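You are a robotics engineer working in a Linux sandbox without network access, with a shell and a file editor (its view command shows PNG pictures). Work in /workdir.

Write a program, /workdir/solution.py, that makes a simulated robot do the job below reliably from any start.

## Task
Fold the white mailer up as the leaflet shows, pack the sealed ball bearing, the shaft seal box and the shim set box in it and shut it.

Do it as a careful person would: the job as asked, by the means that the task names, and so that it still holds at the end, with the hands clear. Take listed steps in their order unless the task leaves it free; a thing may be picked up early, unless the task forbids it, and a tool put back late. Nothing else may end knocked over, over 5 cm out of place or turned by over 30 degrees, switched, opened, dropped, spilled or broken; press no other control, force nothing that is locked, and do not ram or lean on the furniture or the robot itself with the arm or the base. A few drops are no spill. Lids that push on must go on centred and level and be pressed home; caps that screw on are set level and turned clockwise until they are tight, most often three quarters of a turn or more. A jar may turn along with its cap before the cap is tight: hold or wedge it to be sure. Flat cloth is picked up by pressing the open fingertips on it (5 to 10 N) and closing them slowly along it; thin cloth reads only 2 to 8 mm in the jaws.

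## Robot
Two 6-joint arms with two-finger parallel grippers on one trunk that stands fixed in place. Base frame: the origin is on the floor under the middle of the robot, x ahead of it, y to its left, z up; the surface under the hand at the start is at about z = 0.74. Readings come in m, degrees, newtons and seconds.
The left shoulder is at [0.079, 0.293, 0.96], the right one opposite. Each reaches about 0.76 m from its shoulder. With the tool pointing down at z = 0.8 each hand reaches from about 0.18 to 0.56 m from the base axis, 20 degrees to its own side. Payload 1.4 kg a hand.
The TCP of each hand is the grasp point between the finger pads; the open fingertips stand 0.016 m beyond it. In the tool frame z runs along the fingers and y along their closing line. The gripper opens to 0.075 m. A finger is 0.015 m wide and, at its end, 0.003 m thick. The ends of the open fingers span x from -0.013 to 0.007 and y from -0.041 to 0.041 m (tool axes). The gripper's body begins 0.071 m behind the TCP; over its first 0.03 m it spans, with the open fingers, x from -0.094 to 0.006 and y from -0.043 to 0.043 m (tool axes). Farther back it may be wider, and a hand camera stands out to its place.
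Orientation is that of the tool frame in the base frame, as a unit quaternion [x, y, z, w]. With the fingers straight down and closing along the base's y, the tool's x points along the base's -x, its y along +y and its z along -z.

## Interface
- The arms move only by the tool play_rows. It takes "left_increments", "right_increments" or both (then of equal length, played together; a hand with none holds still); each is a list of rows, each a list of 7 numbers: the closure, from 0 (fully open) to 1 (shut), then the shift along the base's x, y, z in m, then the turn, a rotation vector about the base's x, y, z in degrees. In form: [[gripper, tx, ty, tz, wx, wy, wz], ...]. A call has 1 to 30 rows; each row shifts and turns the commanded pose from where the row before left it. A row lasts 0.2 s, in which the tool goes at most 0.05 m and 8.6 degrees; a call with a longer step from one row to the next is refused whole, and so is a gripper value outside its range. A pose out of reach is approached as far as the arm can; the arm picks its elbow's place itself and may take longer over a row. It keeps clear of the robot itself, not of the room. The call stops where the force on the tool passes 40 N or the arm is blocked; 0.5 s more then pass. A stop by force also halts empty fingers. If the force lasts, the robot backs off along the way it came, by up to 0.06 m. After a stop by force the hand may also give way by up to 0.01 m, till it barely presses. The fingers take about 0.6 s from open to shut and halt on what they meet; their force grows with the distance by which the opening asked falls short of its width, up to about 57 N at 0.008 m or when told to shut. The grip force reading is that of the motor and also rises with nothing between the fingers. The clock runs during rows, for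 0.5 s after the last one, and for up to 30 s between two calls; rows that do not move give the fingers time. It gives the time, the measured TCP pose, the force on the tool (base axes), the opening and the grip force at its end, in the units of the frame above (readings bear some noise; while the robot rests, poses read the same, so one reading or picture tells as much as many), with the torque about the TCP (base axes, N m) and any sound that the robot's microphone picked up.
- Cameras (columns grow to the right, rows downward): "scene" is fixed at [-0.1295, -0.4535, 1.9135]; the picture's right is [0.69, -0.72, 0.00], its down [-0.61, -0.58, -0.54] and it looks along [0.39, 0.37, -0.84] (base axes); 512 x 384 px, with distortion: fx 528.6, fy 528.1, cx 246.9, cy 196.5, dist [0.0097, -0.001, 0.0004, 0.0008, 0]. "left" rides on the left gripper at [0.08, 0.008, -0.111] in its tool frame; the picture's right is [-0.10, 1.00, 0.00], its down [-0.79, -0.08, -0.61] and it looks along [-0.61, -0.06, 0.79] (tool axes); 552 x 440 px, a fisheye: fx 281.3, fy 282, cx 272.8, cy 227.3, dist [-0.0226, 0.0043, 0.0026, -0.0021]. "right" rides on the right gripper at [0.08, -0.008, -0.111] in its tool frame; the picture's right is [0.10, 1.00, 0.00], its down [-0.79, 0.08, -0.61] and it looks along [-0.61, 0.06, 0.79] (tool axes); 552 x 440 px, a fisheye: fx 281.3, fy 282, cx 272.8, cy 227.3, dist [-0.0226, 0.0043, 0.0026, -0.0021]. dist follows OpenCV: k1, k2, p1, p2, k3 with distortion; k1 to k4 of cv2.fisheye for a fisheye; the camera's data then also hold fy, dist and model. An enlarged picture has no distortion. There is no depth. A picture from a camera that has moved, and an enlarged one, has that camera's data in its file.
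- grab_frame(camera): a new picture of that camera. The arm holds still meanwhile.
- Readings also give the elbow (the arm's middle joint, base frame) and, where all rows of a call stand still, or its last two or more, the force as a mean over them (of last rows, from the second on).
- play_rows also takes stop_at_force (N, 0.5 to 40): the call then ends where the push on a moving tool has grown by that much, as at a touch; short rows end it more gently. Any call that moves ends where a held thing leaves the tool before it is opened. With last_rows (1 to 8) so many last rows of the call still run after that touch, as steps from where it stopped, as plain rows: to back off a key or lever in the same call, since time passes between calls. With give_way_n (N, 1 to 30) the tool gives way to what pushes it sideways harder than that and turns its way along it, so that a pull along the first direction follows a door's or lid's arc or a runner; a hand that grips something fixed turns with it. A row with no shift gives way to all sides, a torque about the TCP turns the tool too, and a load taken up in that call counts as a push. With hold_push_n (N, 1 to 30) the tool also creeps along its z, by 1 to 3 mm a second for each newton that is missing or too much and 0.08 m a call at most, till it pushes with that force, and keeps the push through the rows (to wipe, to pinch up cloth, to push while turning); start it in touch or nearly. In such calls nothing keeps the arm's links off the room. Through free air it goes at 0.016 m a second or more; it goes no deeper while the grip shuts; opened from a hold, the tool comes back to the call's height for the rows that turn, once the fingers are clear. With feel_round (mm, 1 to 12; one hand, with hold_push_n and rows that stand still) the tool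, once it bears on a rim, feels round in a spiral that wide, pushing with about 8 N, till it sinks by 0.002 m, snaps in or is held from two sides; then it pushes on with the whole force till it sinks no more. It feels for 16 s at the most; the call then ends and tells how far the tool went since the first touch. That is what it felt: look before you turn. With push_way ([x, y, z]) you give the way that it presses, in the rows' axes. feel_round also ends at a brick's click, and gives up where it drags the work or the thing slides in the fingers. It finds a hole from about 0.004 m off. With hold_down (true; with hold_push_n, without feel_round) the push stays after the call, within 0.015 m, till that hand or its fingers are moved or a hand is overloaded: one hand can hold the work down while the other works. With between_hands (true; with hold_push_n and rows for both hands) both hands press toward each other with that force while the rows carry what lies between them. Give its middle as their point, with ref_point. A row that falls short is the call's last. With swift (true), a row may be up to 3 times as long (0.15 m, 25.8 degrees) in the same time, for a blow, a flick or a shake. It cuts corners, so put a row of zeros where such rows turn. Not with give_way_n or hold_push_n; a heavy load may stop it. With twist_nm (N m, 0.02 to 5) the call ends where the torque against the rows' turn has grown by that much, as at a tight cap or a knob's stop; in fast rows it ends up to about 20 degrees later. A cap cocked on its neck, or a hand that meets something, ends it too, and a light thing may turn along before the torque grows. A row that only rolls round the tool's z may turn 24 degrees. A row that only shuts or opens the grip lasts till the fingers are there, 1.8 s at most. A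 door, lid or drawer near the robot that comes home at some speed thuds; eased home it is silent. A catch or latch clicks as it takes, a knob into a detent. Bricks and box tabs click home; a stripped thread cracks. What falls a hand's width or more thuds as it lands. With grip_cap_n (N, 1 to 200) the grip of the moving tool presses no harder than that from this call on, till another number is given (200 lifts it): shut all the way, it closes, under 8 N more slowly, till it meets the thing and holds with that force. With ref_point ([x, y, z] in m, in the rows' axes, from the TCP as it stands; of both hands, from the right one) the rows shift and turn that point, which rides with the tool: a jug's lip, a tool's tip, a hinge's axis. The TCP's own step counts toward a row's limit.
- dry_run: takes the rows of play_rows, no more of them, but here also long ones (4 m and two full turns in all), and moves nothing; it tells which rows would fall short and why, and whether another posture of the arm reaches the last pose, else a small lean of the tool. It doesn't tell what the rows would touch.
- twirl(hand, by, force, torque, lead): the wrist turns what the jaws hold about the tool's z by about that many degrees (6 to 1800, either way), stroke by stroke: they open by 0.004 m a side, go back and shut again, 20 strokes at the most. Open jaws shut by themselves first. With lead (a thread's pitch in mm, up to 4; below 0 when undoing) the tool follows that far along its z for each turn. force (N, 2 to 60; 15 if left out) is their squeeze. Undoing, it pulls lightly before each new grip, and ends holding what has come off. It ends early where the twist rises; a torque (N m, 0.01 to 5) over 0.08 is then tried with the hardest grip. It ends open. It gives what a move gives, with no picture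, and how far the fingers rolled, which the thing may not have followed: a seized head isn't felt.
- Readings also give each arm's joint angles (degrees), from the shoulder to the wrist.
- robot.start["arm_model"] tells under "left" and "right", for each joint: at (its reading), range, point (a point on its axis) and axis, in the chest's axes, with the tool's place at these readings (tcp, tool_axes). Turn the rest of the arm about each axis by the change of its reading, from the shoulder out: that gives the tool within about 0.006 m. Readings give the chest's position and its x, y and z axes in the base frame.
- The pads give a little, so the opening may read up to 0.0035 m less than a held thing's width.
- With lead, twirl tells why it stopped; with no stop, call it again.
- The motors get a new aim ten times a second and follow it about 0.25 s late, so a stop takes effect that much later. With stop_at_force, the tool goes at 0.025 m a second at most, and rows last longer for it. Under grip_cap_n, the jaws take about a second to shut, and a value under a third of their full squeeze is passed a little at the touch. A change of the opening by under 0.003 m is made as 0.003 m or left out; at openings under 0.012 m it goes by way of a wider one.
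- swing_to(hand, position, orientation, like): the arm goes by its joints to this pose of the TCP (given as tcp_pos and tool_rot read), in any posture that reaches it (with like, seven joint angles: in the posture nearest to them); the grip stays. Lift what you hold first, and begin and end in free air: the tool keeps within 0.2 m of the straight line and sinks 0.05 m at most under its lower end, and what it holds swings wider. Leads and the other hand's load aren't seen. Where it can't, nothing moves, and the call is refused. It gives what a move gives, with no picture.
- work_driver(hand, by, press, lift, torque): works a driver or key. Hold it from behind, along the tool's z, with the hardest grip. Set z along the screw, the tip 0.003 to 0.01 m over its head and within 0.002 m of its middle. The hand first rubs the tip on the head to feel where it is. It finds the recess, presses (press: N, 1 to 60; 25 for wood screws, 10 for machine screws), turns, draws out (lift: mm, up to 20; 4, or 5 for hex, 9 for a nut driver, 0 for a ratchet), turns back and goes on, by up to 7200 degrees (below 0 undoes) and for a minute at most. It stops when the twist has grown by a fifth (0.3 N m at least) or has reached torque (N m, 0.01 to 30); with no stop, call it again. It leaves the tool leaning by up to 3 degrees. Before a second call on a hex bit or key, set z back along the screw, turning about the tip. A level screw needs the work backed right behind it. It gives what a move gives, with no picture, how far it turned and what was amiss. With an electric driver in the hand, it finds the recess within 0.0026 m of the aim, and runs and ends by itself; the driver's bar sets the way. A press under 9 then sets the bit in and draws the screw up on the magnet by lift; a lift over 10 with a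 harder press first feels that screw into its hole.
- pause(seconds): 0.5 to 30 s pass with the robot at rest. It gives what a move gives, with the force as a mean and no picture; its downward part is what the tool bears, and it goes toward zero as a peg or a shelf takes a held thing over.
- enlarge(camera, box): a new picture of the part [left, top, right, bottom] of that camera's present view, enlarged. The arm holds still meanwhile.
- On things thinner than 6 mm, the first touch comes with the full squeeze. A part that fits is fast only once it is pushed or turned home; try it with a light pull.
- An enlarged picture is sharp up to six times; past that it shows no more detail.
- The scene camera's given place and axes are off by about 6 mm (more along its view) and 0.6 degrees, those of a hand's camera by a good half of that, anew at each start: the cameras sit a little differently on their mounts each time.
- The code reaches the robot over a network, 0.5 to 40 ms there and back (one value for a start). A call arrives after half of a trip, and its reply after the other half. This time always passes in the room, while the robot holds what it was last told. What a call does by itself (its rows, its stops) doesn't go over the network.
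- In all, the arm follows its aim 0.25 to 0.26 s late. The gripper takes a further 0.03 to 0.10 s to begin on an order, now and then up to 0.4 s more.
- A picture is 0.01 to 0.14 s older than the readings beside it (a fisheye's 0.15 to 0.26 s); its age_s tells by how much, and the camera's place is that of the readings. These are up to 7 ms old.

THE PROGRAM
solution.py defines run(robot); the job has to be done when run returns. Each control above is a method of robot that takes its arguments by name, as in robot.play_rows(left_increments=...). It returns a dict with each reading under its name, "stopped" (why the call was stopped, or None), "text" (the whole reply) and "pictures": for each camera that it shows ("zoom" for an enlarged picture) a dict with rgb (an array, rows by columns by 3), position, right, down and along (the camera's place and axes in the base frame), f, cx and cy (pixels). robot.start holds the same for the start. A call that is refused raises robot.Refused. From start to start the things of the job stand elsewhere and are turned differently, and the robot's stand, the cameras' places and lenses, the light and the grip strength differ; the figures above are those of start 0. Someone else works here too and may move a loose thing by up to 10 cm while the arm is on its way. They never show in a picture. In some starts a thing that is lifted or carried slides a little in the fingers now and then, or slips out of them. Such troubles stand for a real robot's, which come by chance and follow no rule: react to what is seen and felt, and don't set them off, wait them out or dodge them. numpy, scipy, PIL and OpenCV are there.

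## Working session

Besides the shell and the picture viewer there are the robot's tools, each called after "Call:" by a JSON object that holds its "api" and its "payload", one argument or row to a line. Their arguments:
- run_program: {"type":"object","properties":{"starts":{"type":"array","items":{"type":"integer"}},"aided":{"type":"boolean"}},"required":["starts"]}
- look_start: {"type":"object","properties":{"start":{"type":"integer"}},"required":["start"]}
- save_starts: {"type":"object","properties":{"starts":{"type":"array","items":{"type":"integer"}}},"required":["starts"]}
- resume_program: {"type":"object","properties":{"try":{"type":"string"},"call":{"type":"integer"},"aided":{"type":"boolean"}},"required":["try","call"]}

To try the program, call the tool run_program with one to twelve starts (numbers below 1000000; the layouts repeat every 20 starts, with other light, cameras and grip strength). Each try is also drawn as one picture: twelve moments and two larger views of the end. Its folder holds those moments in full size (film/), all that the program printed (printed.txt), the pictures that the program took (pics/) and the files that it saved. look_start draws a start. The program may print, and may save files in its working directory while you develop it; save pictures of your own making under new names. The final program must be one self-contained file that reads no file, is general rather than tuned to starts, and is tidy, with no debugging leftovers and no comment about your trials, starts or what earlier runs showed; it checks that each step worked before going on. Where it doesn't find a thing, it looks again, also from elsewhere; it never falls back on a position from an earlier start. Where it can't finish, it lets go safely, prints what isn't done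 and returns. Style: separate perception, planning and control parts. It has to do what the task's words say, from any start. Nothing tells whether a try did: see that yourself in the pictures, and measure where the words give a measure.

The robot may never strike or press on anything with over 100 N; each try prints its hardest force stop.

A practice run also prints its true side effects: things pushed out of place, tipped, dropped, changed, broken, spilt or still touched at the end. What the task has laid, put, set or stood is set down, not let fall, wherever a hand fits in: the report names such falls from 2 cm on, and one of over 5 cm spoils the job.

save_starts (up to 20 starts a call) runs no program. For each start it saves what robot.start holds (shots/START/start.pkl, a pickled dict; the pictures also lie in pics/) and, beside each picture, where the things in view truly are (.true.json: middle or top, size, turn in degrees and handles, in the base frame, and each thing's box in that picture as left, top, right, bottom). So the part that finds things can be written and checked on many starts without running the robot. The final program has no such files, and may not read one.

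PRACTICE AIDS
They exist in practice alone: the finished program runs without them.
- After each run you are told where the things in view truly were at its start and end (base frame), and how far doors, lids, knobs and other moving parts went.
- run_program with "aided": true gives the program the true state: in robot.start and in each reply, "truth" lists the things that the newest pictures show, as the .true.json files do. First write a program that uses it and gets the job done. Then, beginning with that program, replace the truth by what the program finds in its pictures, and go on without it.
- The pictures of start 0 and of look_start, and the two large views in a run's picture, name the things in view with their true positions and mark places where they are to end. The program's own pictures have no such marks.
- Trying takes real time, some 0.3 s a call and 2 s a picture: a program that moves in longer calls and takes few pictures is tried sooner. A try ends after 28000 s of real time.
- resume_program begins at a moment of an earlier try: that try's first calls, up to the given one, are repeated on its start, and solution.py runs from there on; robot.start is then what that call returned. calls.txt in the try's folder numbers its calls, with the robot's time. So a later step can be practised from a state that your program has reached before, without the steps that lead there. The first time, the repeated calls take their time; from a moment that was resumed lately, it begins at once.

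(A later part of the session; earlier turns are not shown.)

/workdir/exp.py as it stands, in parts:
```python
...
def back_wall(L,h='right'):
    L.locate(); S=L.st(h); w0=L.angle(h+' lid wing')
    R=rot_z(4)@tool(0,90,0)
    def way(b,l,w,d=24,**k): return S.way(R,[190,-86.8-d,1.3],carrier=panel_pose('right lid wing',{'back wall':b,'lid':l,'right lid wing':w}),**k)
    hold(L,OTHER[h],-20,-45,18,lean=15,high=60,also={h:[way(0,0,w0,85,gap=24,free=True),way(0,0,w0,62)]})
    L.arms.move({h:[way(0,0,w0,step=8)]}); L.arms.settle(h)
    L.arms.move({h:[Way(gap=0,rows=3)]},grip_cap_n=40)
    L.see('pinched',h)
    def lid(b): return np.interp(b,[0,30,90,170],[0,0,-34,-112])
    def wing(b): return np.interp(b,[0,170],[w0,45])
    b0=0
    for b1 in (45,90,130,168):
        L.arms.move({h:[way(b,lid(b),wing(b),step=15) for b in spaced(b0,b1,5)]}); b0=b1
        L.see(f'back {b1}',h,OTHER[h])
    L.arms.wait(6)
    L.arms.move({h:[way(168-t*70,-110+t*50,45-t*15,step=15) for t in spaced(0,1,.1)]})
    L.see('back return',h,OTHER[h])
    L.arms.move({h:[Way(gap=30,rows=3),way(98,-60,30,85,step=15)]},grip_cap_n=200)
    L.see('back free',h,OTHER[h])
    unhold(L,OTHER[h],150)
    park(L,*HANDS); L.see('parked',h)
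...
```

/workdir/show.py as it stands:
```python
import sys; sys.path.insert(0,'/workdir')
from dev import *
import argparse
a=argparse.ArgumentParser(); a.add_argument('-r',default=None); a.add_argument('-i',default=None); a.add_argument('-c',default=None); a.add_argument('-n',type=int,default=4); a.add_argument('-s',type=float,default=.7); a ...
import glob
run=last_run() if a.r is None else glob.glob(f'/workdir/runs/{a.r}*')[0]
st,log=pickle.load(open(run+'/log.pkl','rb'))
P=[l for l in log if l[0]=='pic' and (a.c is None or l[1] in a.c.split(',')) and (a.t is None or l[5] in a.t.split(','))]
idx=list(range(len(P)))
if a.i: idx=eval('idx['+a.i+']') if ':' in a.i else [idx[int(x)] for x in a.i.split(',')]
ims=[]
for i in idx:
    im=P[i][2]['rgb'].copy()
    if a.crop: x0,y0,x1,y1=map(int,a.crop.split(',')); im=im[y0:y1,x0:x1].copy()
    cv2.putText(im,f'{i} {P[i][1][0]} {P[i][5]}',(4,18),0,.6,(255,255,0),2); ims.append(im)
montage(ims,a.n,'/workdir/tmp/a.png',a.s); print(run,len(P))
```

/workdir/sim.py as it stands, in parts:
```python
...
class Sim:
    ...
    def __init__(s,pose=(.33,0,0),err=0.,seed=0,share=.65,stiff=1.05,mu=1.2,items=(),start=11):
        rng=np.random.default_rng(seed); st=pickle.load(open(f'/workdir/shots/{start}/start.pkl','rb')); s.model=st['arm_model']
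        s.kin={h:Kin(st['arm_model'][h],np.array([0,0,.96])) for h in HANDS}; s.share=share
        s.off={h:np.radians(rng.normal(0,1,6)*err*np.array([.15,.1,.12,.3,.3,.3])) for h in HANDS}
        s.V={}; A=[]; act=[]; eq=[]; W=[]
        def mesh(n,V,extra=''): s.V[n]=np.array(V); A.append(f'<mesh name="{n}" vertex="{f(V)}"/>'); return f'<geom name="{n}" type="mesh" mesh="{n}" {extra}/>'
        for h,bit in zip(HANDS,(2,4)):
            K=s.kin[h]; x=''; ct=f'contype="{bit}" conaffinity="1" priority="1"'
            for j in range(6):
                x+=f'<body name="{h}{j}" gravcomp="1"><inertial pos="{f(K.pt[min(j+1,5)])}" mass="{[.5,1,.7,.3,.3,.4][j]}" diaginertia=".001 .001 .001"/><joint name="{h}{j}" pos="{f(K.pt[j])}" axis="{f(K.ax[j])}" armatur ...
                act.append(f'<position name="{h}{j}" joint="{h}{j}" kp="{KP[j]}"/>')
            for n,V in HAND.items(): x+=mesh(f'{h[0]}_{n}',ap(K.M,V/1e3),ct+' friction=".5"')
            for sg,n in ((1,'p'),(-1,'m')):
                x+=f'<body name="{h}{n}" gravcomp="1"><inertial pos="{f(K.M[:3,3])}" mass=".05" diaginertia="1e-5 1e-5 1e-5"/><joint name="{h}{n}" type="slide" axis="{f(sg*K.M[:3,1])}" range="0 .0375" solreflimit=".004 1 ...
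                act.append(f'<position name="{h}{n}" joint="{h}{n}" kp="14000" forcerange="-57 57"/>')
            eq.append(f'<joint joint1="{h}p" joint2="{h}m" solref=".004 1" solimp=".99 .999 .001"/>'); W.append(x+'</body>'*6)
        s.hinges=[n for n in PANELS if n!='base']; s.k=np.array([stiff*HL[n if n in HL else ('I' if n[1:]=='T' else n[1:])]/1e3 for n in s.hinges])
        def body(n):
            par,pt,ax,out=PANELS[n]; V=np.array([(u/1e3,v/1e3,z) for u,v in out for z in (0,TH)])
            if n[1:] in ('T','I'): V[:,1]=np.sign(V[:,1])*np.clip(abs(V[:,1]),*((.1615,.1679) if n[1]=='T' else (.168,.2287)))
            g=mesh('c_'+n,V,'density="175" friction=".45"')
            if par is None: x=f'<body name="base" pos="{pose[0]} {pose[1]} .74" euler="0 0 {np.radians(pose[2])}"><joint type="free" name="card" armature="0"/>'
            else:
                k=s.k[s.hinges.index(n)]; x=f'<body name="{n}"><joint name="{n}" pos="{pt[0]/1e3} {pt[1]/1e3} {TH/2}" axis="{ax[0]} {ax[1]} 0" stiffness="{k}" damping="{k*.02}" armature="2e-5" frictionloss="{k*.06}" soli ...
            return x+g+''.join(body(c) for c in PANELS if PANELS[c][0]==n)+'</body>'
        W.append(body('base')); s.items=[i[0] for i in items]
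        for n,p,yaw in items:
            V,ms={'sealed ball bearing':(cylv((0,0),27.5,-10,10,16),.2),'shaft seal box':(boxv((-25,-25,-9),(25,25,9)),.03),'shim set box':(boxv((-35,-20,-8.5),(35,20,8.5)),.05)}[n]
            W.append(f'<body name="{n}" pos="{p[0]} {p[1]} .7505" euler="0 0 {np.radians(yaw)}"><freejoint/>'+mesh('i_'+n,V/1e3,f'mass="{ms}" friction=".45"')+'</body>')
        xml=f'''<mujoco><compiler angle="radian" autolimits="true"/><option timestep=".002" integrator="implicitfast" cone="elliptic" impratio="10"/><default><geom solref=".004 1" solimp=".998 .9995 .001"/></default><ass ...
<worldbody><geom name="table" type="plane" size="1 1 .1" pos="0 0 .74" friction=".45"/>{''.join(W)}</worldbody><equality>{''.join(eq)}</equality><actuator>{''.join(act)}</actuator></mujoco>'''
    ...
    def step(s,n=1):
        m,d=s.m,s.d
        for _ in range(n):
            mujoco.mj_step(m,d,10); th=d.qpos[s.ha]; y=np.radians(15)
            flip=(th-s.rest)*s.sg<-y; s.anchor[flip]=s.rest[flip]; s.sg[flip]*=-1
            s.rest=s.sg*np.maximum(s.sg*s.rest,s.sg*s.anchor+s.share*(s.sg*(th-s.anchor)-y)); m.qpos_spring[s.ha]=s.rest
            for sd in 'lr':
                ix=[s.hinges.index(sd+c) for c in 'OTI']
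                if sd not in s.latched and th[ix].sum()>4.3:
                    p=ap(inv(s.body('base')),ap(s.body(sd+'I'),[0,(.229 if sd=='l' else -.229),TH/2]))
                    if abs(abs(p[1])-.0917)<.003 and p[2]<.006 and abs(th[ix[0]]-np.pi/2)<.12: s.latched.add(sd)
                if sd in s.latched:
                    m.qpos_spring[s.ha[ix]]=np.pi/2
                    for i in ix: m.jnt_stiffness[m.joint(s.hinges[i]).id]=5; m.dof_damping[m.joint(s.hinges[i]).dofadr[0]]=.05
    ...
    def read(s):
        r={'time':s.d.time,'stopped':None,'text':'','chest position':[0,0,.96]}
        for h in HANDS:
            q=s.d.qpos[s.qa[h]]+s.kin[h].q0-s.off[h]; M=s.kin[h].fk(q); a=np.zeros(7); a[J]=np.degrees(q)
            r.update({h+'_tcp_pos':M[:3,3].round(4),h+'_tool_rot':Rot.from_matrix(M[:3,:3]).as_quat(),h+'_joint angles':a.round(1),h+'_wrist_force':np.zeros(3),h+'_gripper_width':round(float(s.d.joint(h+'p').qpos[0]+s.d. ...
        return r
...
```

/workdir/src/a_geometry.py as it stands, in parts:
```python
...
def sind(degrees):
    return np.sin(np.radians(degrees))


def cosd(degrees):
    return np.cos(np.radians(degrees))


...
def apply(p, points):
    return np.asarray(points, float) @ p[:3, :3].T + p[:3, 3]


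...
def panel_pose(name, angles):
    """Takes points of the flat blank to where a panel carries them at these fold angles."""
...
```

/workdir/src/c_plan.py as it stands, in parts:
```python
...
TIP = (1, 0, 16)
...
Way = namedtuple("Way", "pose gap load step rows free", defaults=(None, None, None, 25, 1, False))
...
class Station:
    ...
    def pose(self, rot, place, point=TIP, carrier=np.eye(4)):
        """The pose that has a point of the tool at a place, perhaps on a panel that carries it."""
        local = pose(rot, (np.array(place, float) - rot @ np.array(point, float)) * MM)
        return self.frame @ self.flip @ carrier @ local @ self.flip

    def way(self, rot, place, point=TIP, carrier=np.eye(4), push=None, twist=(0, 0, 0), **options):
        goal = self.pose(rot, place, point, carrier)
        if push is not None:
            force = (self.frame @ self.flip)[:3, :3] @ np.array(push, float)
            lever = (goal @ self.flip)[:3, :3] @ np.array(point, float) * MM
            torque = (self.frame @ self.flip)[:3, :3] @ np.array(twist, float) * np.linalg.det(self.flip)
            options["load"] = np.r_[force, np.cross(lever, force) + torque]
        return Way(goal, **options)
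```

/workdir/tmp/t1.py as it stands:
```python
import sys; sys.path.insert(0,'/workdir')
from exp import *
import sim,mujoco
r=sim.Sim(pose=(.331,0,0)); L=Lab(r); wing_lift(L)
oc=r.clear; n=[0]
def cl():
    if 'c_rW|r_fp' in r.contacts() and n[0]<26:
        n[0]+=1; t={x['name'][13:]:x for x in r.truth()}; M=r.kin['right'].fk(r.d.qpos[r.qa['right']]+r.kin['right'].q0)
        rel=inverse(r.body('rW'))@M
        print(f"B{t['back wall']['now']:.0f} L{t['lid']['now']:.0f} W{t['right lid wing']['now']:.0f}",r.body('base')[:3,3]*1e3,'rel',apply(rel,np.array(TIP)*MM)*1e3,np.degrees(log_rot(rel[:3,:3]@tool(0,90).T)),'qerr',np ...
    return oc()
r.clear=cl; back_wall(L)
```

```bash
cd /workdir && python3 - <<'E'
s=open('sim.py').read()
s=s.replace('solimp=".998 .9995 .001"/></default>','solimp=".98 .995 .001"/></default>').replace('<geom solref=".004 1"','<geom solref=".005 1"').replace('density="175"','density="1750"').replace('<body name="base" ','<body name="base" gravcomp=".9" ').replace('''x=f'<body name="{n}"><joint''','''x=f'<body name="{n}" gravcomp=".9"><joint''').replace('damping="{k*.02}"','damping="{k*.1}"').replace('timestep=".002"','timestep=".001"').replace('mj_step(m,d,10)','mj_step(m,d,20)')
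open('sim.py','w').write(s)
E
python3 -c "
import mujoco;print([n for n in dir(mujoco.mjtEnableBit) if n.startswith('mj')],[n for n in dir(mujoco.mjtDisableBit) if 'CCD' in n])"
python3 tmp/t1.py | cut -c1-170 | awk 'NR%3==0 || /^\[/'
```

```text
['mjENBL_DIAGEXACT', 'mjENBL_ENERGY', 'mjENBL_FWDINV', 'mjENBL_INVDISCRETE', 'mjENBL_OVERRIDE', 'mjENBL_SLEEP', 'mjNENABLE'] ['mjDSBL_MULTICCD', 'mjDSBL_NATIVECCD']
[9] wing up r tip[196.8 -76.4  57.7] err[ 1.8 37.4  9.7] w75.0  box 331,0,1 y0 t0 L|l_fm:16 
[14] wing up r tip[197.7 -81.9  60.3] err[ 2.7 31.9 12.3] w75.0 RLW=39 box 331,0,1 y0 t0 L|l_fm:17 rW|r_fm:8 
[17] wing free r tip[ 196.7 -149.3   84.2] err[1.8 0.7 4.2] w75.0 RLW=39 box 331,0,1 y0 t0 L|l_fm:16 
[24] pinched r tip[ 190.7 -107.4   13.8] err[ 0.7 -1.8 -2.5] w2.3 RLW=39 box 332,0,1 y0 t0 base|l_fm:23 rW|r_fm:41 rW|r_fp:40 
B2 L2 W38 [331.7  -0.1 740. ] rel [ 193.4 -112.4    1.4] [ 0.1 -0.1  3.4] qerr [ 0.7 -4.7  4.8 -3.3  1.3  0.6] {'c_base|l_fm': 39, 'c_rW|r_fp': 23, 'c_rW|r_fm': 44}
B18 L0 W40 [331.8  -0.2 740. ] rel [ 193.3 -112.4    1.3] [-0.1 -0.   3.6] qerr [ 0.5 -3.3  3.3 -3.5  0.4  0.4] {'c_base|l_fm': 26, 'c_rW|r_fp': 39, 'c_rW|r_fm': 41}
B31 L1 W41 [332.3  -0.5 740. ] rel [ 193.3 -112.     1.3] [-0.1 -0.   3.7] qerr [ 0.4 -2.6  1.8 -1.9 -0.1  0.3] {'c_base|l_fm': 17, 'c_rW|r_fp': 42, 'c_rW|r_fm': 43}
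[26] back 45 r tip[ 150.3 -107.9   90.9] err[ 0.9 -2.8 -6.5] w2.2 BW=40 L=-2 RLW=41 box 333,-1,1 y0 t0 base|l_fm:39 rW|r_fp:45 rW|r_fm:44 
B52 L-9 W42 [332.9  -0.8 740. ] rel [ 193.3 -111.3    1.3] [-0.1 -0.   4.1] qerr [ 0.4 -2.7  1.8 -1.5 -0.4  0.6] {'c_base|l_fm': 34, 'c_rW|r_fp': 44, 'c_rW|r_fm': 23}
B65 L-14 W42 [332.5  -1.3 740. ] rel [ 193.3 -111.2    1.3] [-0.1 -0.   4.4] qerr [ 0.5 -2.7  1.9 -1.4 -0.8  0.6] {'c_base|l_fm': 21, 'c_rW|r_fp': 39, 'c_rW|r_fm': 41}
B75 L-17 W43 [331.7  -1.9 740. ] rel [ 193.2 -111.1    1.3] [-0.  -0.1  4.7] qerr [ 0.6 -2.5  2.  -1.5 -1.   0.4] {'c_base|l_fm': 24, 'c_rW|r_fp': 39, 'c_rW|r_fm': 41}
[28] back 90 r tip[  91.3 -111.   123.2] err[ 6.7 -6.4 -4.5] w2.5 BW=75 L=-16 RLW=43 box 331,-2,1 y-2 t0 base|l_fm:34 rW|r_fp:44 rW|r_fm:43 
B79 L-19 W43 [330.8  -2.5 740. ] rel [ 193.2 -111.     1.3] [-0.1 -0.   5.2] qerr [ 0.7 -2.2  1.5 -0.1 -1.6  1.3] {'c_base|l_fm': 24, 'c_rW|r_fp': 39, 'c_rW|r_fm': 41}
B84 L-21 W43 [330.   -3.1 740. ] rel [ 193.1 -110.9    1.3] [-0.  -0.   5.5] qerr [ 0.9 -1.8  1.8  0.6 -2.   2. ] {'c_base|l_fm': 24, 'c_rW|r_fp': 39, 'c_rW|r_fm': 41}
[30] back 130 r tip[  67.3 -112.4  126.8] err[24.8 -8.2 13.3] w2.5 BW=86 L=-20 RLW=44 box 330,-3,1 y-3 t0 base|l_fm:40 rW|r_fp:41 rW|r_fm:43 
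[32] back 168 r tip[  71.3 -111.4  125.8] err[51.4 -7.7 47. ] w2.5 BW=72 L=3 RLW=46 box 330,-3,1 y-3 t0 base|l_fm:20 rW|r_fp:39 rW|r_fm:42 
[35] back return r tip[ 114.  -117.6  111. ] err[ 17.2 -10.   -2.4] w2.5 BW=69 L=-25 RLW=31 box 330,-3,1 y-3 t0 base|l_fm:25 rW|r_fp:41 rW|r_fm:42 
[37] back free r tip[  78.7 -161.3  138.5] err[ 0.7 -0.8  0.9] w30.0 BW=41 L=-10 RLW=39 box 330,-3,1 y-3 t0 base|l_fm:20 rW|r_fm:1 
[40] parked r tip[  -1.1 -240.   232.3] err[ 0.  -0.   2.3] w30.0 BW=41 L=-10 RLW=39 box 330,-3,1 y-3 t0 base|l_fm:19 
```

```bash
cd /workdir && python3 - <<'E'
s=open('src/c_plan.py').read()
a=s.index("    def way(self, rot, place")
s=s[:a]+'''    def way(self, rot, place, point=TIP, carrier=np.eye(4), push=None, at=None, twist=(0, 0, 0), **options):
        """A leg to that pose. The tool pushes (N) at its point, or at another place, and twists (N m)."""
        goal = self.pose(rot, place, point, carrier)
        if push is not None:
            frame = self.frame @ self.flip
            force = frame[:3, :3] @ np.array(push, float)
            where = apply(carrier, np.array(place) * MM) if at is None else np.array(at) * MM
            torque = frame[:3, :3] @ np.array(twist, float) * np.linalg.det(self.flip)
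            options["load"] = np.r_[force, np.cross(apply(frame, where) - goal[:3, 3], force) + torque]
        return Way(goal, **options)


def crease_moment(length, angle):
    """What it takes to bend a fresh crease of that length (mm) by an angle, in N m."""
    elastic = min(abs(angle), 15 + 0.35 * abs(angle))
    return np.sign(angle) * 1.05 * length * MM * np.radians(elastic)


'''
open('src/c_plan.py','w').write(s)
s=open('exp.py').read()
s=s.replace("    def way(b,l,w,d=24,**k): return S.way(R,[190,-86.8-d,1.3],carrier=panel_pose('right lid wing',{'back wall':b,'lid':l,'right lid wing':w}),**k)",
"""    def way(b,l,w,d=24,effort=0,**k):
        mb,ml=effort*crease_moment(190,b),effort*crease_moment(175,l)
        return S.way(R,[190,-86.8-d,1.3],carrier=panel_pose('right lid wing',{'back wall':b,'lid':l,'right lid wing':w}),push=np.array([-sind(b),0,cosd(b)])*(mb-ml)/.063,at=[61.5+63*cosd(b),-60,63*sind(b)],twist=[0,-ml,0],**k)""")
s=s.replace("wing(b),step=15)","wing(b),effort=1,step=15)").replace("45-t*15,step=15)","45-t*15,effort=1-t,step=15)").replace("(45,90,130,168)","(45,90,115,140,168)")
s=s.replace("[0,30,90,170],[0,0,-34,-112]","[0,40,100,170],[0,0,-30,-112]")
open('exp.py','w').write(s)
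E
python3 exp.py | cut -c1-230
```

```text
[9] wing up r tip[196.8 -76.4  57.7] err[ 1.8 37.4  9.7] w75.0  box 331,0,1 y0 t0 L|l_fm:16 
[14] wing up r tip[197.7 -81.9  60.3] err[ 2.7 31.9 12.3] w75.0 RLW=39 box 331,0,1 y0 t0 L|l_fm:17 rW|r_fm:8 
[17] wing free r tip[ 196.7 -149.3   84.2] err[1.8 0.7 4.2] w75.0 RLW=39 box 331,0,1 y0 t0 L|l_fm:16 
== wing done: call 17 t=27
[24] pinched r tip[ 190.7 -107.4   13.8] err[ 0.7 -1.8 -2.5] w2.3 RLW=39 box 332,0,1 y0 t0 base|l_fm:23 rW|r_fm:41 rW|r_fp:40 
[26] back 45 r tip[ 141.8 -107.4   98.3] err[-1.9 -2.3 -3.3] w2.3 BW=45 L=-2 RLW=41 box 333,-0,1 y0 t0 base|l_fm:35 rW|r_fp:44 rW|r_fm:43 
[28] back 90 r tip[  74.  -107.8  127.7] err[-0.6 -3.2 -2.9] w2.5 BW=86 L=-20 RLW=42 box 333,-1,1 y0 t0 base|l_fm:30 rW|r_fp:43 rW|r_fm:42 
[30] back 115 r tip[  46.4 -107.9  125.4] err[ 1.7 -3.5  0.2] w2.5 BW=108 L=-38 RLW=43 box 333,-1,1 y0 t0 base|l_fm:17 rW|r_fp:39 rW|r_fm:42 
[32] back 140 r tip[  25.7 -107.7  107.5] err[-2.  -3.6 -0.2] w2.5 BW=137 LBE=-3 L=-72 RBE=-3 RLW=43 box 333,-1,1 y0 t0 base|l_fm:20 rW|r_fp:40 rW|r_fm:42 base|lBE:17 base|rBE:17 lBE|lO:7 rBE|rO:7 
[34] back 168 r tip[  24.7 -106.1   96.6] err[ 5.3 -2.4 17.8] w2.5 BW=149 LBE=-47 L=-88 RBE=-47 RLW=43 T=2 box 333,-0,1 y0 t0 base|l_fm:25 rW|r_fp:44 rW|r_fm:41 base|lBE:130 base|rBE:130 lBE|lO:7 rBE|rO:7 
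[37] back return r tip[  98.7 -108.6  111.1] err[ 1.9 -1.  -2.4] w2.5 BW=96 LBE=-43 LLW=3 L=-58 RBE=-47 RLW=30 box 334,-0,1 y0 t0 base|l_fm:23 rW|r_fp:41 rW|r_fm:41 base|lBE:44 base|rBE:27 
[39] back free r tip[  78.7 -161.3  138.5] err[ 0.7 -0.8  0.9] w30.0 BW=91 LBE=-43 LLW=3 L=-58 RBE=-47 RLW=32 box 334,-0,1 y0 t0 base|l_fm:20 
[42] parked r tip[  -1.1 -240.   232.3] err[ 0.  -0.   2.3] w30.0 BW=91 LBE=-43 LLW=3 L=-58 RBE=-47 RLW=32 box 334,-0,1 y0 t0 base|l_fm:19 
== back done: call 42 t=55
```

View /workdir/tmp/a.png

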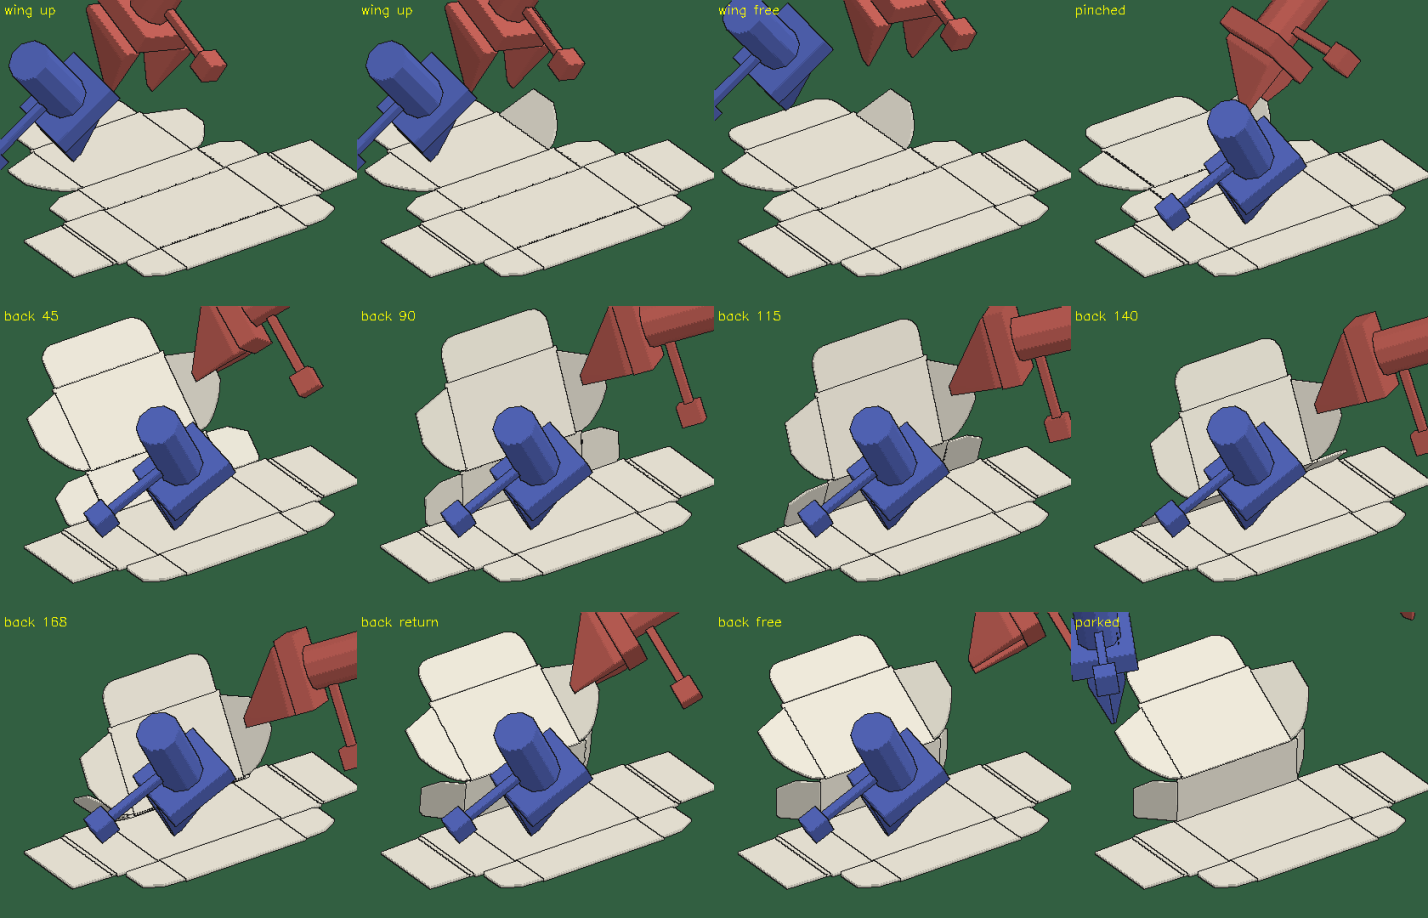

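```bash
cd /workdir && ls -la && wc -l src/* lab.py exp.py sim.py dev.py model.py show.py
```

```text
total 92
drwxr-xr-x  9 agent agent  4096 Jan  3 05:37 .
drwxr-xr-x 22 root  root   4096 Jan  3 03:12 ..
drwxr-xr-x  2 agent agent  4096 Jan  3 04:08 __pycache__
-rw-r--r--  1 agent agent 11081 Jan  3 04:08 dev.py
-rw-r--r--  1 agent agent  3417 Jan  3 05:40 exp.py
-rw-r--r--  1 agent agent  4586 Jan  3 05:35 lab.py
-rw-r--r--  1 agent agent  4761 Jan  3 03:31 model.py
drwxr-xr-x  2 agent agent  4096 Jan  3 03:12 pics
drwxr-xr-x 16 agent agent  4096 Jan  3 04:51 runs
drwxr-xr-x 22 agent agent  4096 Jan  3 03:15 shots
-rw-r--r--  1 agent agent  1036 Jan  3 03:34 show.py
-rw-r--r--  1 agent agent 12255 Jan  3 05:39 sim.py
-rw-r--r--  1 agent agent  2723 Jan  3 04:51 solution.py
drwxr-xr-x  2 agent agent  4096 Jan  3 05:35 src
drwxr-xr-x  3 agent agent  4096 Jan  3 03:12 start0
drwxr-xr-x  2 agent agent  4096 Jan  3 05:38 tmp
  219 src/a_geometry.py
   50 src/c_plan.py
  138 src/d_arms.py
   68 lab.py
   64 exp.py
  139 sim.py
  192 dev.py
   70 model.py
   16 show.py
  956 total
```

```bash
cd /workdir && cat src/a_geometry.py src/c_plan.py src/d_arms.py
```

```text
"""Folds the white mailer, packs the three parts in it and shuts it.

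The file has four parts: geometry, perception, planning and control.
Poses are 4 x 4 matrices in metres. Places on the mailer are in millimetres in its own frame:
the origin is under the middle of its floor, u runs toward the lid, v to the left and z up.
"""
from collections import namedtuple

import cv2
import numpy as np
from scipy.ndimage import map_coordinates
from scipy.optimize import least_squares
from scipy.spatial.transform import Rotation

# ======================================================================================
# Geometry
# ======================================================================================

HANDS = ("left", "right")
OTHER = {"left": "right", "right": "left"}
SIGN = {"left": 1, "right": -1}
MM = 1e-3


def unit(v):
    v = np.asarray(v, float)
    return v / np.linalg.norm(v)


def exp_rot(vector):
    return cv2.Rodrigues(np.asarray(vector, float).reshape(3))[0]


def log_rot(rot):
    return Rotation.from_matrix(rot).as_rotvec()


def rot_x(degrees):
    return exp_rot([np.radians(degrees), 0, 0])


def rot_y(degrees):
    return exp_rot([0, np.radians(degrees), 0])


def rot_z(degrees):
    return exp_rot([0, 0, np.radians(degrees)])


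def sind(degrees):
    return np.sin(np.radians(degrees))


def cosd(degrees):
    return np.cos(np.radians(degrees))


def pose(rot=np.eye(3), place=(0, 0, 0)):
    out = np.eye(4)
    out[:3, :3], out[:3, 3] = rot, place
    return out


def inverse(p):
    return pose(p[:3, :3].T, -p[:3, :3].T @ p[:3, 3])


def apply(p, points):
    return np.asarray(points, float) @ p[:3, :3].T + p[:3, 3]


def blend(a, b, t):
    rot = exp_rot(t * log_rot(b[:3, :3] @ a[:3, :3].T)) @ a[:3, :3]
    return pose(rot, a[:3, 3] * (1 - t) + b[:3, 3] * t)


def apart(a, b):
    """The distance (m) and the angle (degrees) between two poses."""
    return np.linalg.norm(b[:3, 3] - a[:3, 3]), np.degrees(np.linalg.norm(log_rot(b[:3, :3] @ a[:3, :3].T)))


def nearest_rotation(matrix):
    u, _, vt = np.linalg.svd(matrix)
    return u @ vt


def heading(p):
    return np.degrees(np.arctan2(p[1, 0], p[0, 0]))


def spaced(start, end, step):
    """Evenly spaced values after start, up to and with end."""
    return np.linspace(start, end, max(1, int(np.ceil(abs(end - start) / step))) + 1)[1:]


# ---- The arms

JOINTS = [0, 1, 3, 4, 5, 6]
STIFFNESS = np.array([75, 75, 75, 10, 10, 10.0])
DEAD_BAND = np.radians([0.35, 1.4, 0.9, 0.8, 1.0, 0.6])
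SAG = np.radians([0, 0.03, 0.08, 1.0, 1.0, 0.8])
STRAIGHT_ELBOW = np.radians(25)


class Chain:
    """The kinematics of one arm."""

    def __init__(self, model, chest):
        self.home = np.radians(np.array(model["at"])[JOINTS])
        self.limits = np.radians(np.array(model["range"])[JOINTS])
        self.limits[2, 0] = max(self.limits[2, 0], STRAIGHT_ELBOW)
        self.points = np.array(model["point"])[JOINTS] + chest
        self.axes = np.array([unit(model["axis"][j]) for j in JOINTS])
        self.tool = pose(nearest_rotation(np.array(model["tool_axes"]).T), np.array(model["tcp"]) + chest)

    def links(self, q):
        """The tool's pose, and a point on each joint's axis with that axis."""
        rot, shift = np.eye(3), np.zeros(3)
        points, axes = np.empty((6, 3)), np.empty((6, 3))
        for j in range(6):
            points[j], axes[j] = rot @ self.points[j] + shift, rot @ self.axes[j]
            rot = rot @ exp_rot(self.axes[j] * (q[j] - self.home[j]))
            shift = points[j] - rot @ self.points[j]
        return pose(rot, shift) @ self.tool, points, axes

    def forward(self, q):
        return self.links(q)[0]

    def jacobian(self, q):
        tool, points, axes = self.links(q)
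        return tool, np.vstack([np.cross(axes, tool[:3, 3] - points).T, axes.T])

    def solve(self, goal, q):
        """The joint angles near q that come closest to the goal, and how far they miss it."""
        weight = np.array([1, 1, 1, 0.2, 0.2, 0.2])
        low, high = self.limits[:, 0] + 0.04, self.limits[:, 1] - 0.04
        for _ in range(40):
            tool, jac = self.jacobian(q)
            miss = np.r_[goal[:3, 3] - tool[:3, 3], log_rot(goal[:3, :3] @ tool[:3, :3].T)] * weight
            if np.linalg.norm(miss) < 3e-5:
                break
            jac = jac * weight[:, None]
            step = np.linalg.solve(jac.T @ jac + 1e-5 * np.eye(6), jac.T @ miss)
            held = ((q <= low) & (step < 0)) | ((q >= high) & (step > 0))
            if held.any():
                jac = jac * ~held
                step = np.linalg.solve(jac.T @ jac + 1e-5 * np.eye(6), jac.T @ miss)
            q = np.clip(q + step * min(1, 0.4 / max(1e-9, abs(step).max())), low, high)
        return q, np.linalg.norm(miss)

    def sag(self, q):
        """How far the arm's weight bends each joint beyond its reading."""
        tool, points, axes = self.links(q)
        centres = np.array([points[0], (points[1] + points[2]) / 2, (points[2] + points[3]) / 2,
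                            points[3], points[4], apply(tool, [-0.04, 0, -0.1])])
        masses = np.array([0, 1.5, 1.0, 0.45, 0.4, 0.7])
        outer = np.cumsum(masses[::-1])[::-1]
        lever = np.cumsum((centres * masses[:, None])[::-1], 0)[::-1] - outer[:, None] * points
        return SAG * 9.81 * (lever[:, 0] * axes[:, 1] - lever[:, 1] * axes[:, 0])


def read_pose(reply, hand):
    return pose(Rotation.from_quat(reply[hand + "_tool_rot"]).as_matrix(), reply[hand + "_tcp_pos"])


def read_joints(reply, hand):
    return np.radians(np.array(reply[hand + "_joint angles"])[JOINTS])


# ---- The mailer: its panels as they lie in the flat blank (mm)

CARD = 2.6
Panel = namedtuple("Panel", "parent hinge axis outline")


def mirrored(outline):
    return [(u, -v) for u, v in outline][::-1]


def make_panels():
    ear = [(64.6, 94.8), (122, 94.8), (120.1, 127.5), (106, 152.3), (69, 152.3), (64.6, 148.2)]
    wing = [(127.2, 86.8), (237.4, 86.8), (218.3, 140.7), (176.6, 140.7), (161.8, 132), (150.8, 124.2),
            (139.6, 114.2), (132.6, 105.2), (128.4, 96.2)]
    front = [(-61.5, 95), (-124.2, 95), (-124.2, 11.5), (-119, 10.2), (-115, 6.4), (-113.3, 0.5)]
    tuck = [(300.6, 60.6), (298.8, 69.2), (293.8, 76.6), (286.6, 81.2), (278.4, 82.7), (244, 82.7)]
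    panels = {
        "floor": Panel(None, None, None, [(-61.5, -98.3), (61.5, -98.3), (61.5, 98.3), (-61.5, 98.3)]),
        "front wall": Panel("floor", (-61.5, 0), (0, 1), front + mirrored(front)),
        "back wall": Panel("floor", (61.5, 0), (0, -1), [(61.5, -95), (124.8, -95), (124.8, 95), (61.5, 95)]),
        "lid": Panel("back wall", (124.8, 0), (0, -1), [(124.8, -87.3), (244, -87.3), (244, 87.3), (124.8, 87.3)]),
        "tuck": Panel("lid", (244, 0), (0, -1), tuck + mirrored(tuck)),
    }
    for side, sign in SIGN.items():
        for name, parent, hinge, outline in (
                ("front ear", "front wall", 94.8, [(-u, v) for u, v in ear][::-1]),
                ("back ear", "back wall", 94.8, ear),
                ("outer wall", "floor", 98.3,
                 [(-61.5, 98.3), (61.5, 98.3), (62.8, 104.5), (62.8, 161.4), (-62.8, 161.4), (-62.8, 104.5)]),
                ("wall top", side + " outer wall", 161.4, [(-58.6, 161.4), (58.6, 161.4), (58.5, 168), (-58.5, 168)]),
                ("inner wall", side + " wall top", 168, [(-58.5, 168), (58.5, 168), (55.8, 228.9), (-55.8, 228.9)]),
                ("lid wing", "lid", 86.8, wing)):
            panels[side + " " + name] = Panel(parent, (0, sign * hinge), (sign, 0),
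                                              outline if sign > 0 else mirrored(outline))
    return panels


PANELS = make_panels()


def panel_pose(name, angles):
    """Takes points of the flat blank to where a panel carries them at these fold angles."""
    panel = PANELS[name]
    if panel.parent is None:
        return np.eye(4)
    rot = exp_rot(np.radians(angles.get(name, 0)) * np.array([*panel.axis, 0.0]))
    hinge = np.array([*panel.hinge, CARD / 2]) * MM
    return panel_pose(panel.parent, angles) @ pose(rot, hinge - rot @ hinge)


# ======================================================================================
# Planning
# ======================================================================================

OPEN = 75.0
DOWN = np.diag([-1.0, 1.0, -1.0])
MIRROR = np.diag([1.0, -1.0, 1.0, 1.0])
TIP = (1, 0, 16)

# One leg of a path: the pose, jaw opening (mm) and load (N, N m) to end with (None: as they are),
# the longest step (mm), the least number of rows, and whether to go by the joints.
Way = namedtuple("Way", "pose gap load step rows free", defaults=(None, None, None, 25, 1, False))
NO_LOAD = np.zeros(6)


def tool(yaw=0, out=0, lean=0):
    """The right hand pointing down, turned by yaw, with its wrist out to its side and leaning toward the robot."""
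    return rot_y(-lean) @ rot_x(out) @ rot_z(yaw) @ DOWN


class Station:
    """Paths on the mailer. They are written for the right hand and mirrored for the left."""

    def __init__(self, frame, hand):
        self.frame = frame
        self.flip = MIRROR if hand == "left" else np.eye(4)

    def pose(self, rot, place, point=TIP, carrier=np.eye(4)):
        """The pose that has a point of the tool at a place, perhaps on a panel that carries it."""
        local = pose(rot, (np.array(place, float) - rot @ np.array(point, float)) * MM)
        return self.frame @ self.flip @ carrier @ local @ self.flip

    def way(self, rot, place, point=TIP, carrier=np.eye(4), push=None, at=None, twist=(0, 0, 0), **options):
        """A leg to that pose. The tool pushes (N) at its point, or at another place, and twists (N m)."""
        goal = self.pose(rot, place, point, carrier)
        if push is not None:
            frame = self.frame @ self.flip
            force = frame[:3, :3] @ np.array(push, float)
            where = apply(carrier, np.array(place) * MM) if at is None else np.array(at) * MM
            torque = frame[:3, :3] @ np.array(twist, float) * np.linalg.det(self.flip)
            options["load"] = np.r_[force, np.cross(apply(frame, where) - goal[:3, 3], force) + torque]
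        return Way(goal, **options)


def crease_moment(length, angle):
    """What it takes to bend a fresh crease of that length (mm) by an angle, in N m."""
    elastic = min(abs(angle), 15 + 0.35 * abs(angle))
    return np.sign(angle) * 1.05 * length * MM * np.radians(elastic)


# ======================================================================================
# Control
# ======================================================================================

class Trouble(Exception):
    """A step that did not work and cannot be mended."""


class Arm:
    """What one arm is asked to do, and the corrections that make it do so."""

    def __init__(self, hand, start):
        self.hand = hand
        self.chain = Chain(start["arm_model"][hand], np.array(start["chest position"]))
        self.offset = np.zeros(6)
        self.gap = OPEN
        self.restart(start)

    def restart(self, reply):
        """Takes up the arm where it stands."""
        self.q = read_joints(reply, self.hand)
        self.command = read_pose(reply, self.hand)
        self.side = np.zeros(6)
        self.trim = np.zeros(6)
        self.load = np.zeros(6)

    def true_pose(self, q):
        return self.chain.forward(q + self.offset + self.chain.sag(q))

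    def joints_for(self, goal, near):
        error = self.offset + self.chain.sag(near)
        q, miss = self.chain.solve(goal, near + error)
        return q - error, miss

    def step_to(self, q, load):
        """The commands that bring the joints to q against their friction, with a load on the tool."""
        self.side = np.clip(self.side + (q - self.q) / np.radians(0.15), -1, 1)
        self.q, self.load = q, load
        torque = self.chain.jacobian(q)[1].T @ load
        aim = q + DEAD_BAND * self.side + self.trim + torque / STIFFNESS
        goal = self.chain.forward(np.clip(aim, self.chain.limits[:, 0] + 0.01, self.chain.limits[:, 1] - 0.01))
        distance, angle = apart(self.command, goal)
        count = int(max(distance / 0.048, angle / 8.4)) + 1
        start, rows = self.command, []
        for i in range(count):
            aim = blend(start, goal, (i + 1) / count)
            turn = np.degrees(log_rot(aim[:3, :3] @ self.command[:3, :3].T))
            rows.append([1 - self.gap / OPEN, *(aim[:3, 3] - self.command[:3, 3]), *turn])
            self.command = aim
        return rows

    def rows_for(self, ways):
        rows = []
        for way in ways:
            start, q, gap, load = self.true_pose(self.q), self.q, self.gap, self.load
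            goal = start if way.pose is None else way.pose
            new_gap = gap if way.gap is None else way.gap
            new_load = load if way.load is None else way.load
            distance, angle = apart(start, goal)
            count = int(np.ceil(max(distance / (way.step * MM), angle / 6.5, way.rows, 1) - 0.05))
            if way.free:
                end = self.joints_for(goal, self.seed_for(goal))[0]
                count = max(count, int(np.ceil(abs(end - q).max() / np.radians(6.5))))
            for i in range(1, count + 1):
                t = i / count
                self.gap = gap + (new_gap - gap) * t
                if way.free:
                    joints = q + (end - q) * t
                elif way.pose is None:
                    joints = q
                else:
                    joints = self.joints_for(blend(start, goal, t), self.q)[0]
                rows += self.step_to(joints, load + (new_load - load) * t)
        return rows

    def seed_for(self, goal):
        """The posture from which the goal is reached best."""
        seeds = [np.r_[self.chain.home[:5], roll] for roll in np.radians([-80, 0, 80])]
        return min((self.chain.solve(goal, seed) for seed in seeds), key=lambda found: round(found[1], 4))[0]


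class Arms:
    """Moves both arms along paths of true poses."""

    def __init__(self, robot):
        self.robot = robot
        self.reply = robot.start
        self.arm = {hand: Arm(hand, robot.start) for hand in HANDS}

    def where(self, hand):
        return self.arm[hand].true_pose(read_joints(self.reply, hand))

    def aim(self, hand):
        return self.arm[hand].true_pose(self.arm[hand].q)

    def opening(self, hand):
        return self.reply[hand + "_gripper_width"] / MM

    def move(self, paths, **options):
        """Plays a list of ways for each hand, both at once."""
        return self.play({hand: self.arm[hand].rows_for(ways) for hand, ways in paths.items()}, **options)

    def play(self, rows, **options):
        count = max(len(part) for part in rows.values())
        for part in rows.values():
            part += [[part[-1][0], 0, 0, 0, 0, 0, 0]] * (count - len(part))
        for first in range(0, count, 30):
            chunk = {hand + "_increments": [[float(x) for x in row] for row in part[first:first + 30]]
                     for hand, part in rows.items()}
            self.reply = self.robot.play_rows(**chunk, **options)
            if self.reply["stopped"] or "out of reach" in self.reply["text"]:
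                for hand in rows:
                    self.arm[hand].restart(self.reply)
                return False
        return True

    def settle(self, *hands, within=1.0):
        """Trims the joints of free hands till they stand where they are meant to."""
        for _ in range(3):
            rows = {}
            for hand in hands:
                arm = self.arm[hand]
                if apart(self.where(hand), self.aim(hand))[0] < within * MM:
                    continue
                miss = arm.q - read_joints(self.reply, hand)
                off = abs(miss) >= np.radians(0.12)
                pulling = np.sign(miss) * arm.side > 0.99
                arm.trim += np.where(off, miss * np.where(pulling, 0.9, 0.3), 0)
                arm.side = np.where(off, np.sign(miss), arm.side)
                rows[hand] = arm.step_to(arm.q, arm.load) + arm.step_to(arm.q, arm.load)
            if not rows:
                return
            self.play(rows)

    def wait(self, seconds):
        self.reply = self.robot.pause(seconds=seconds)
```

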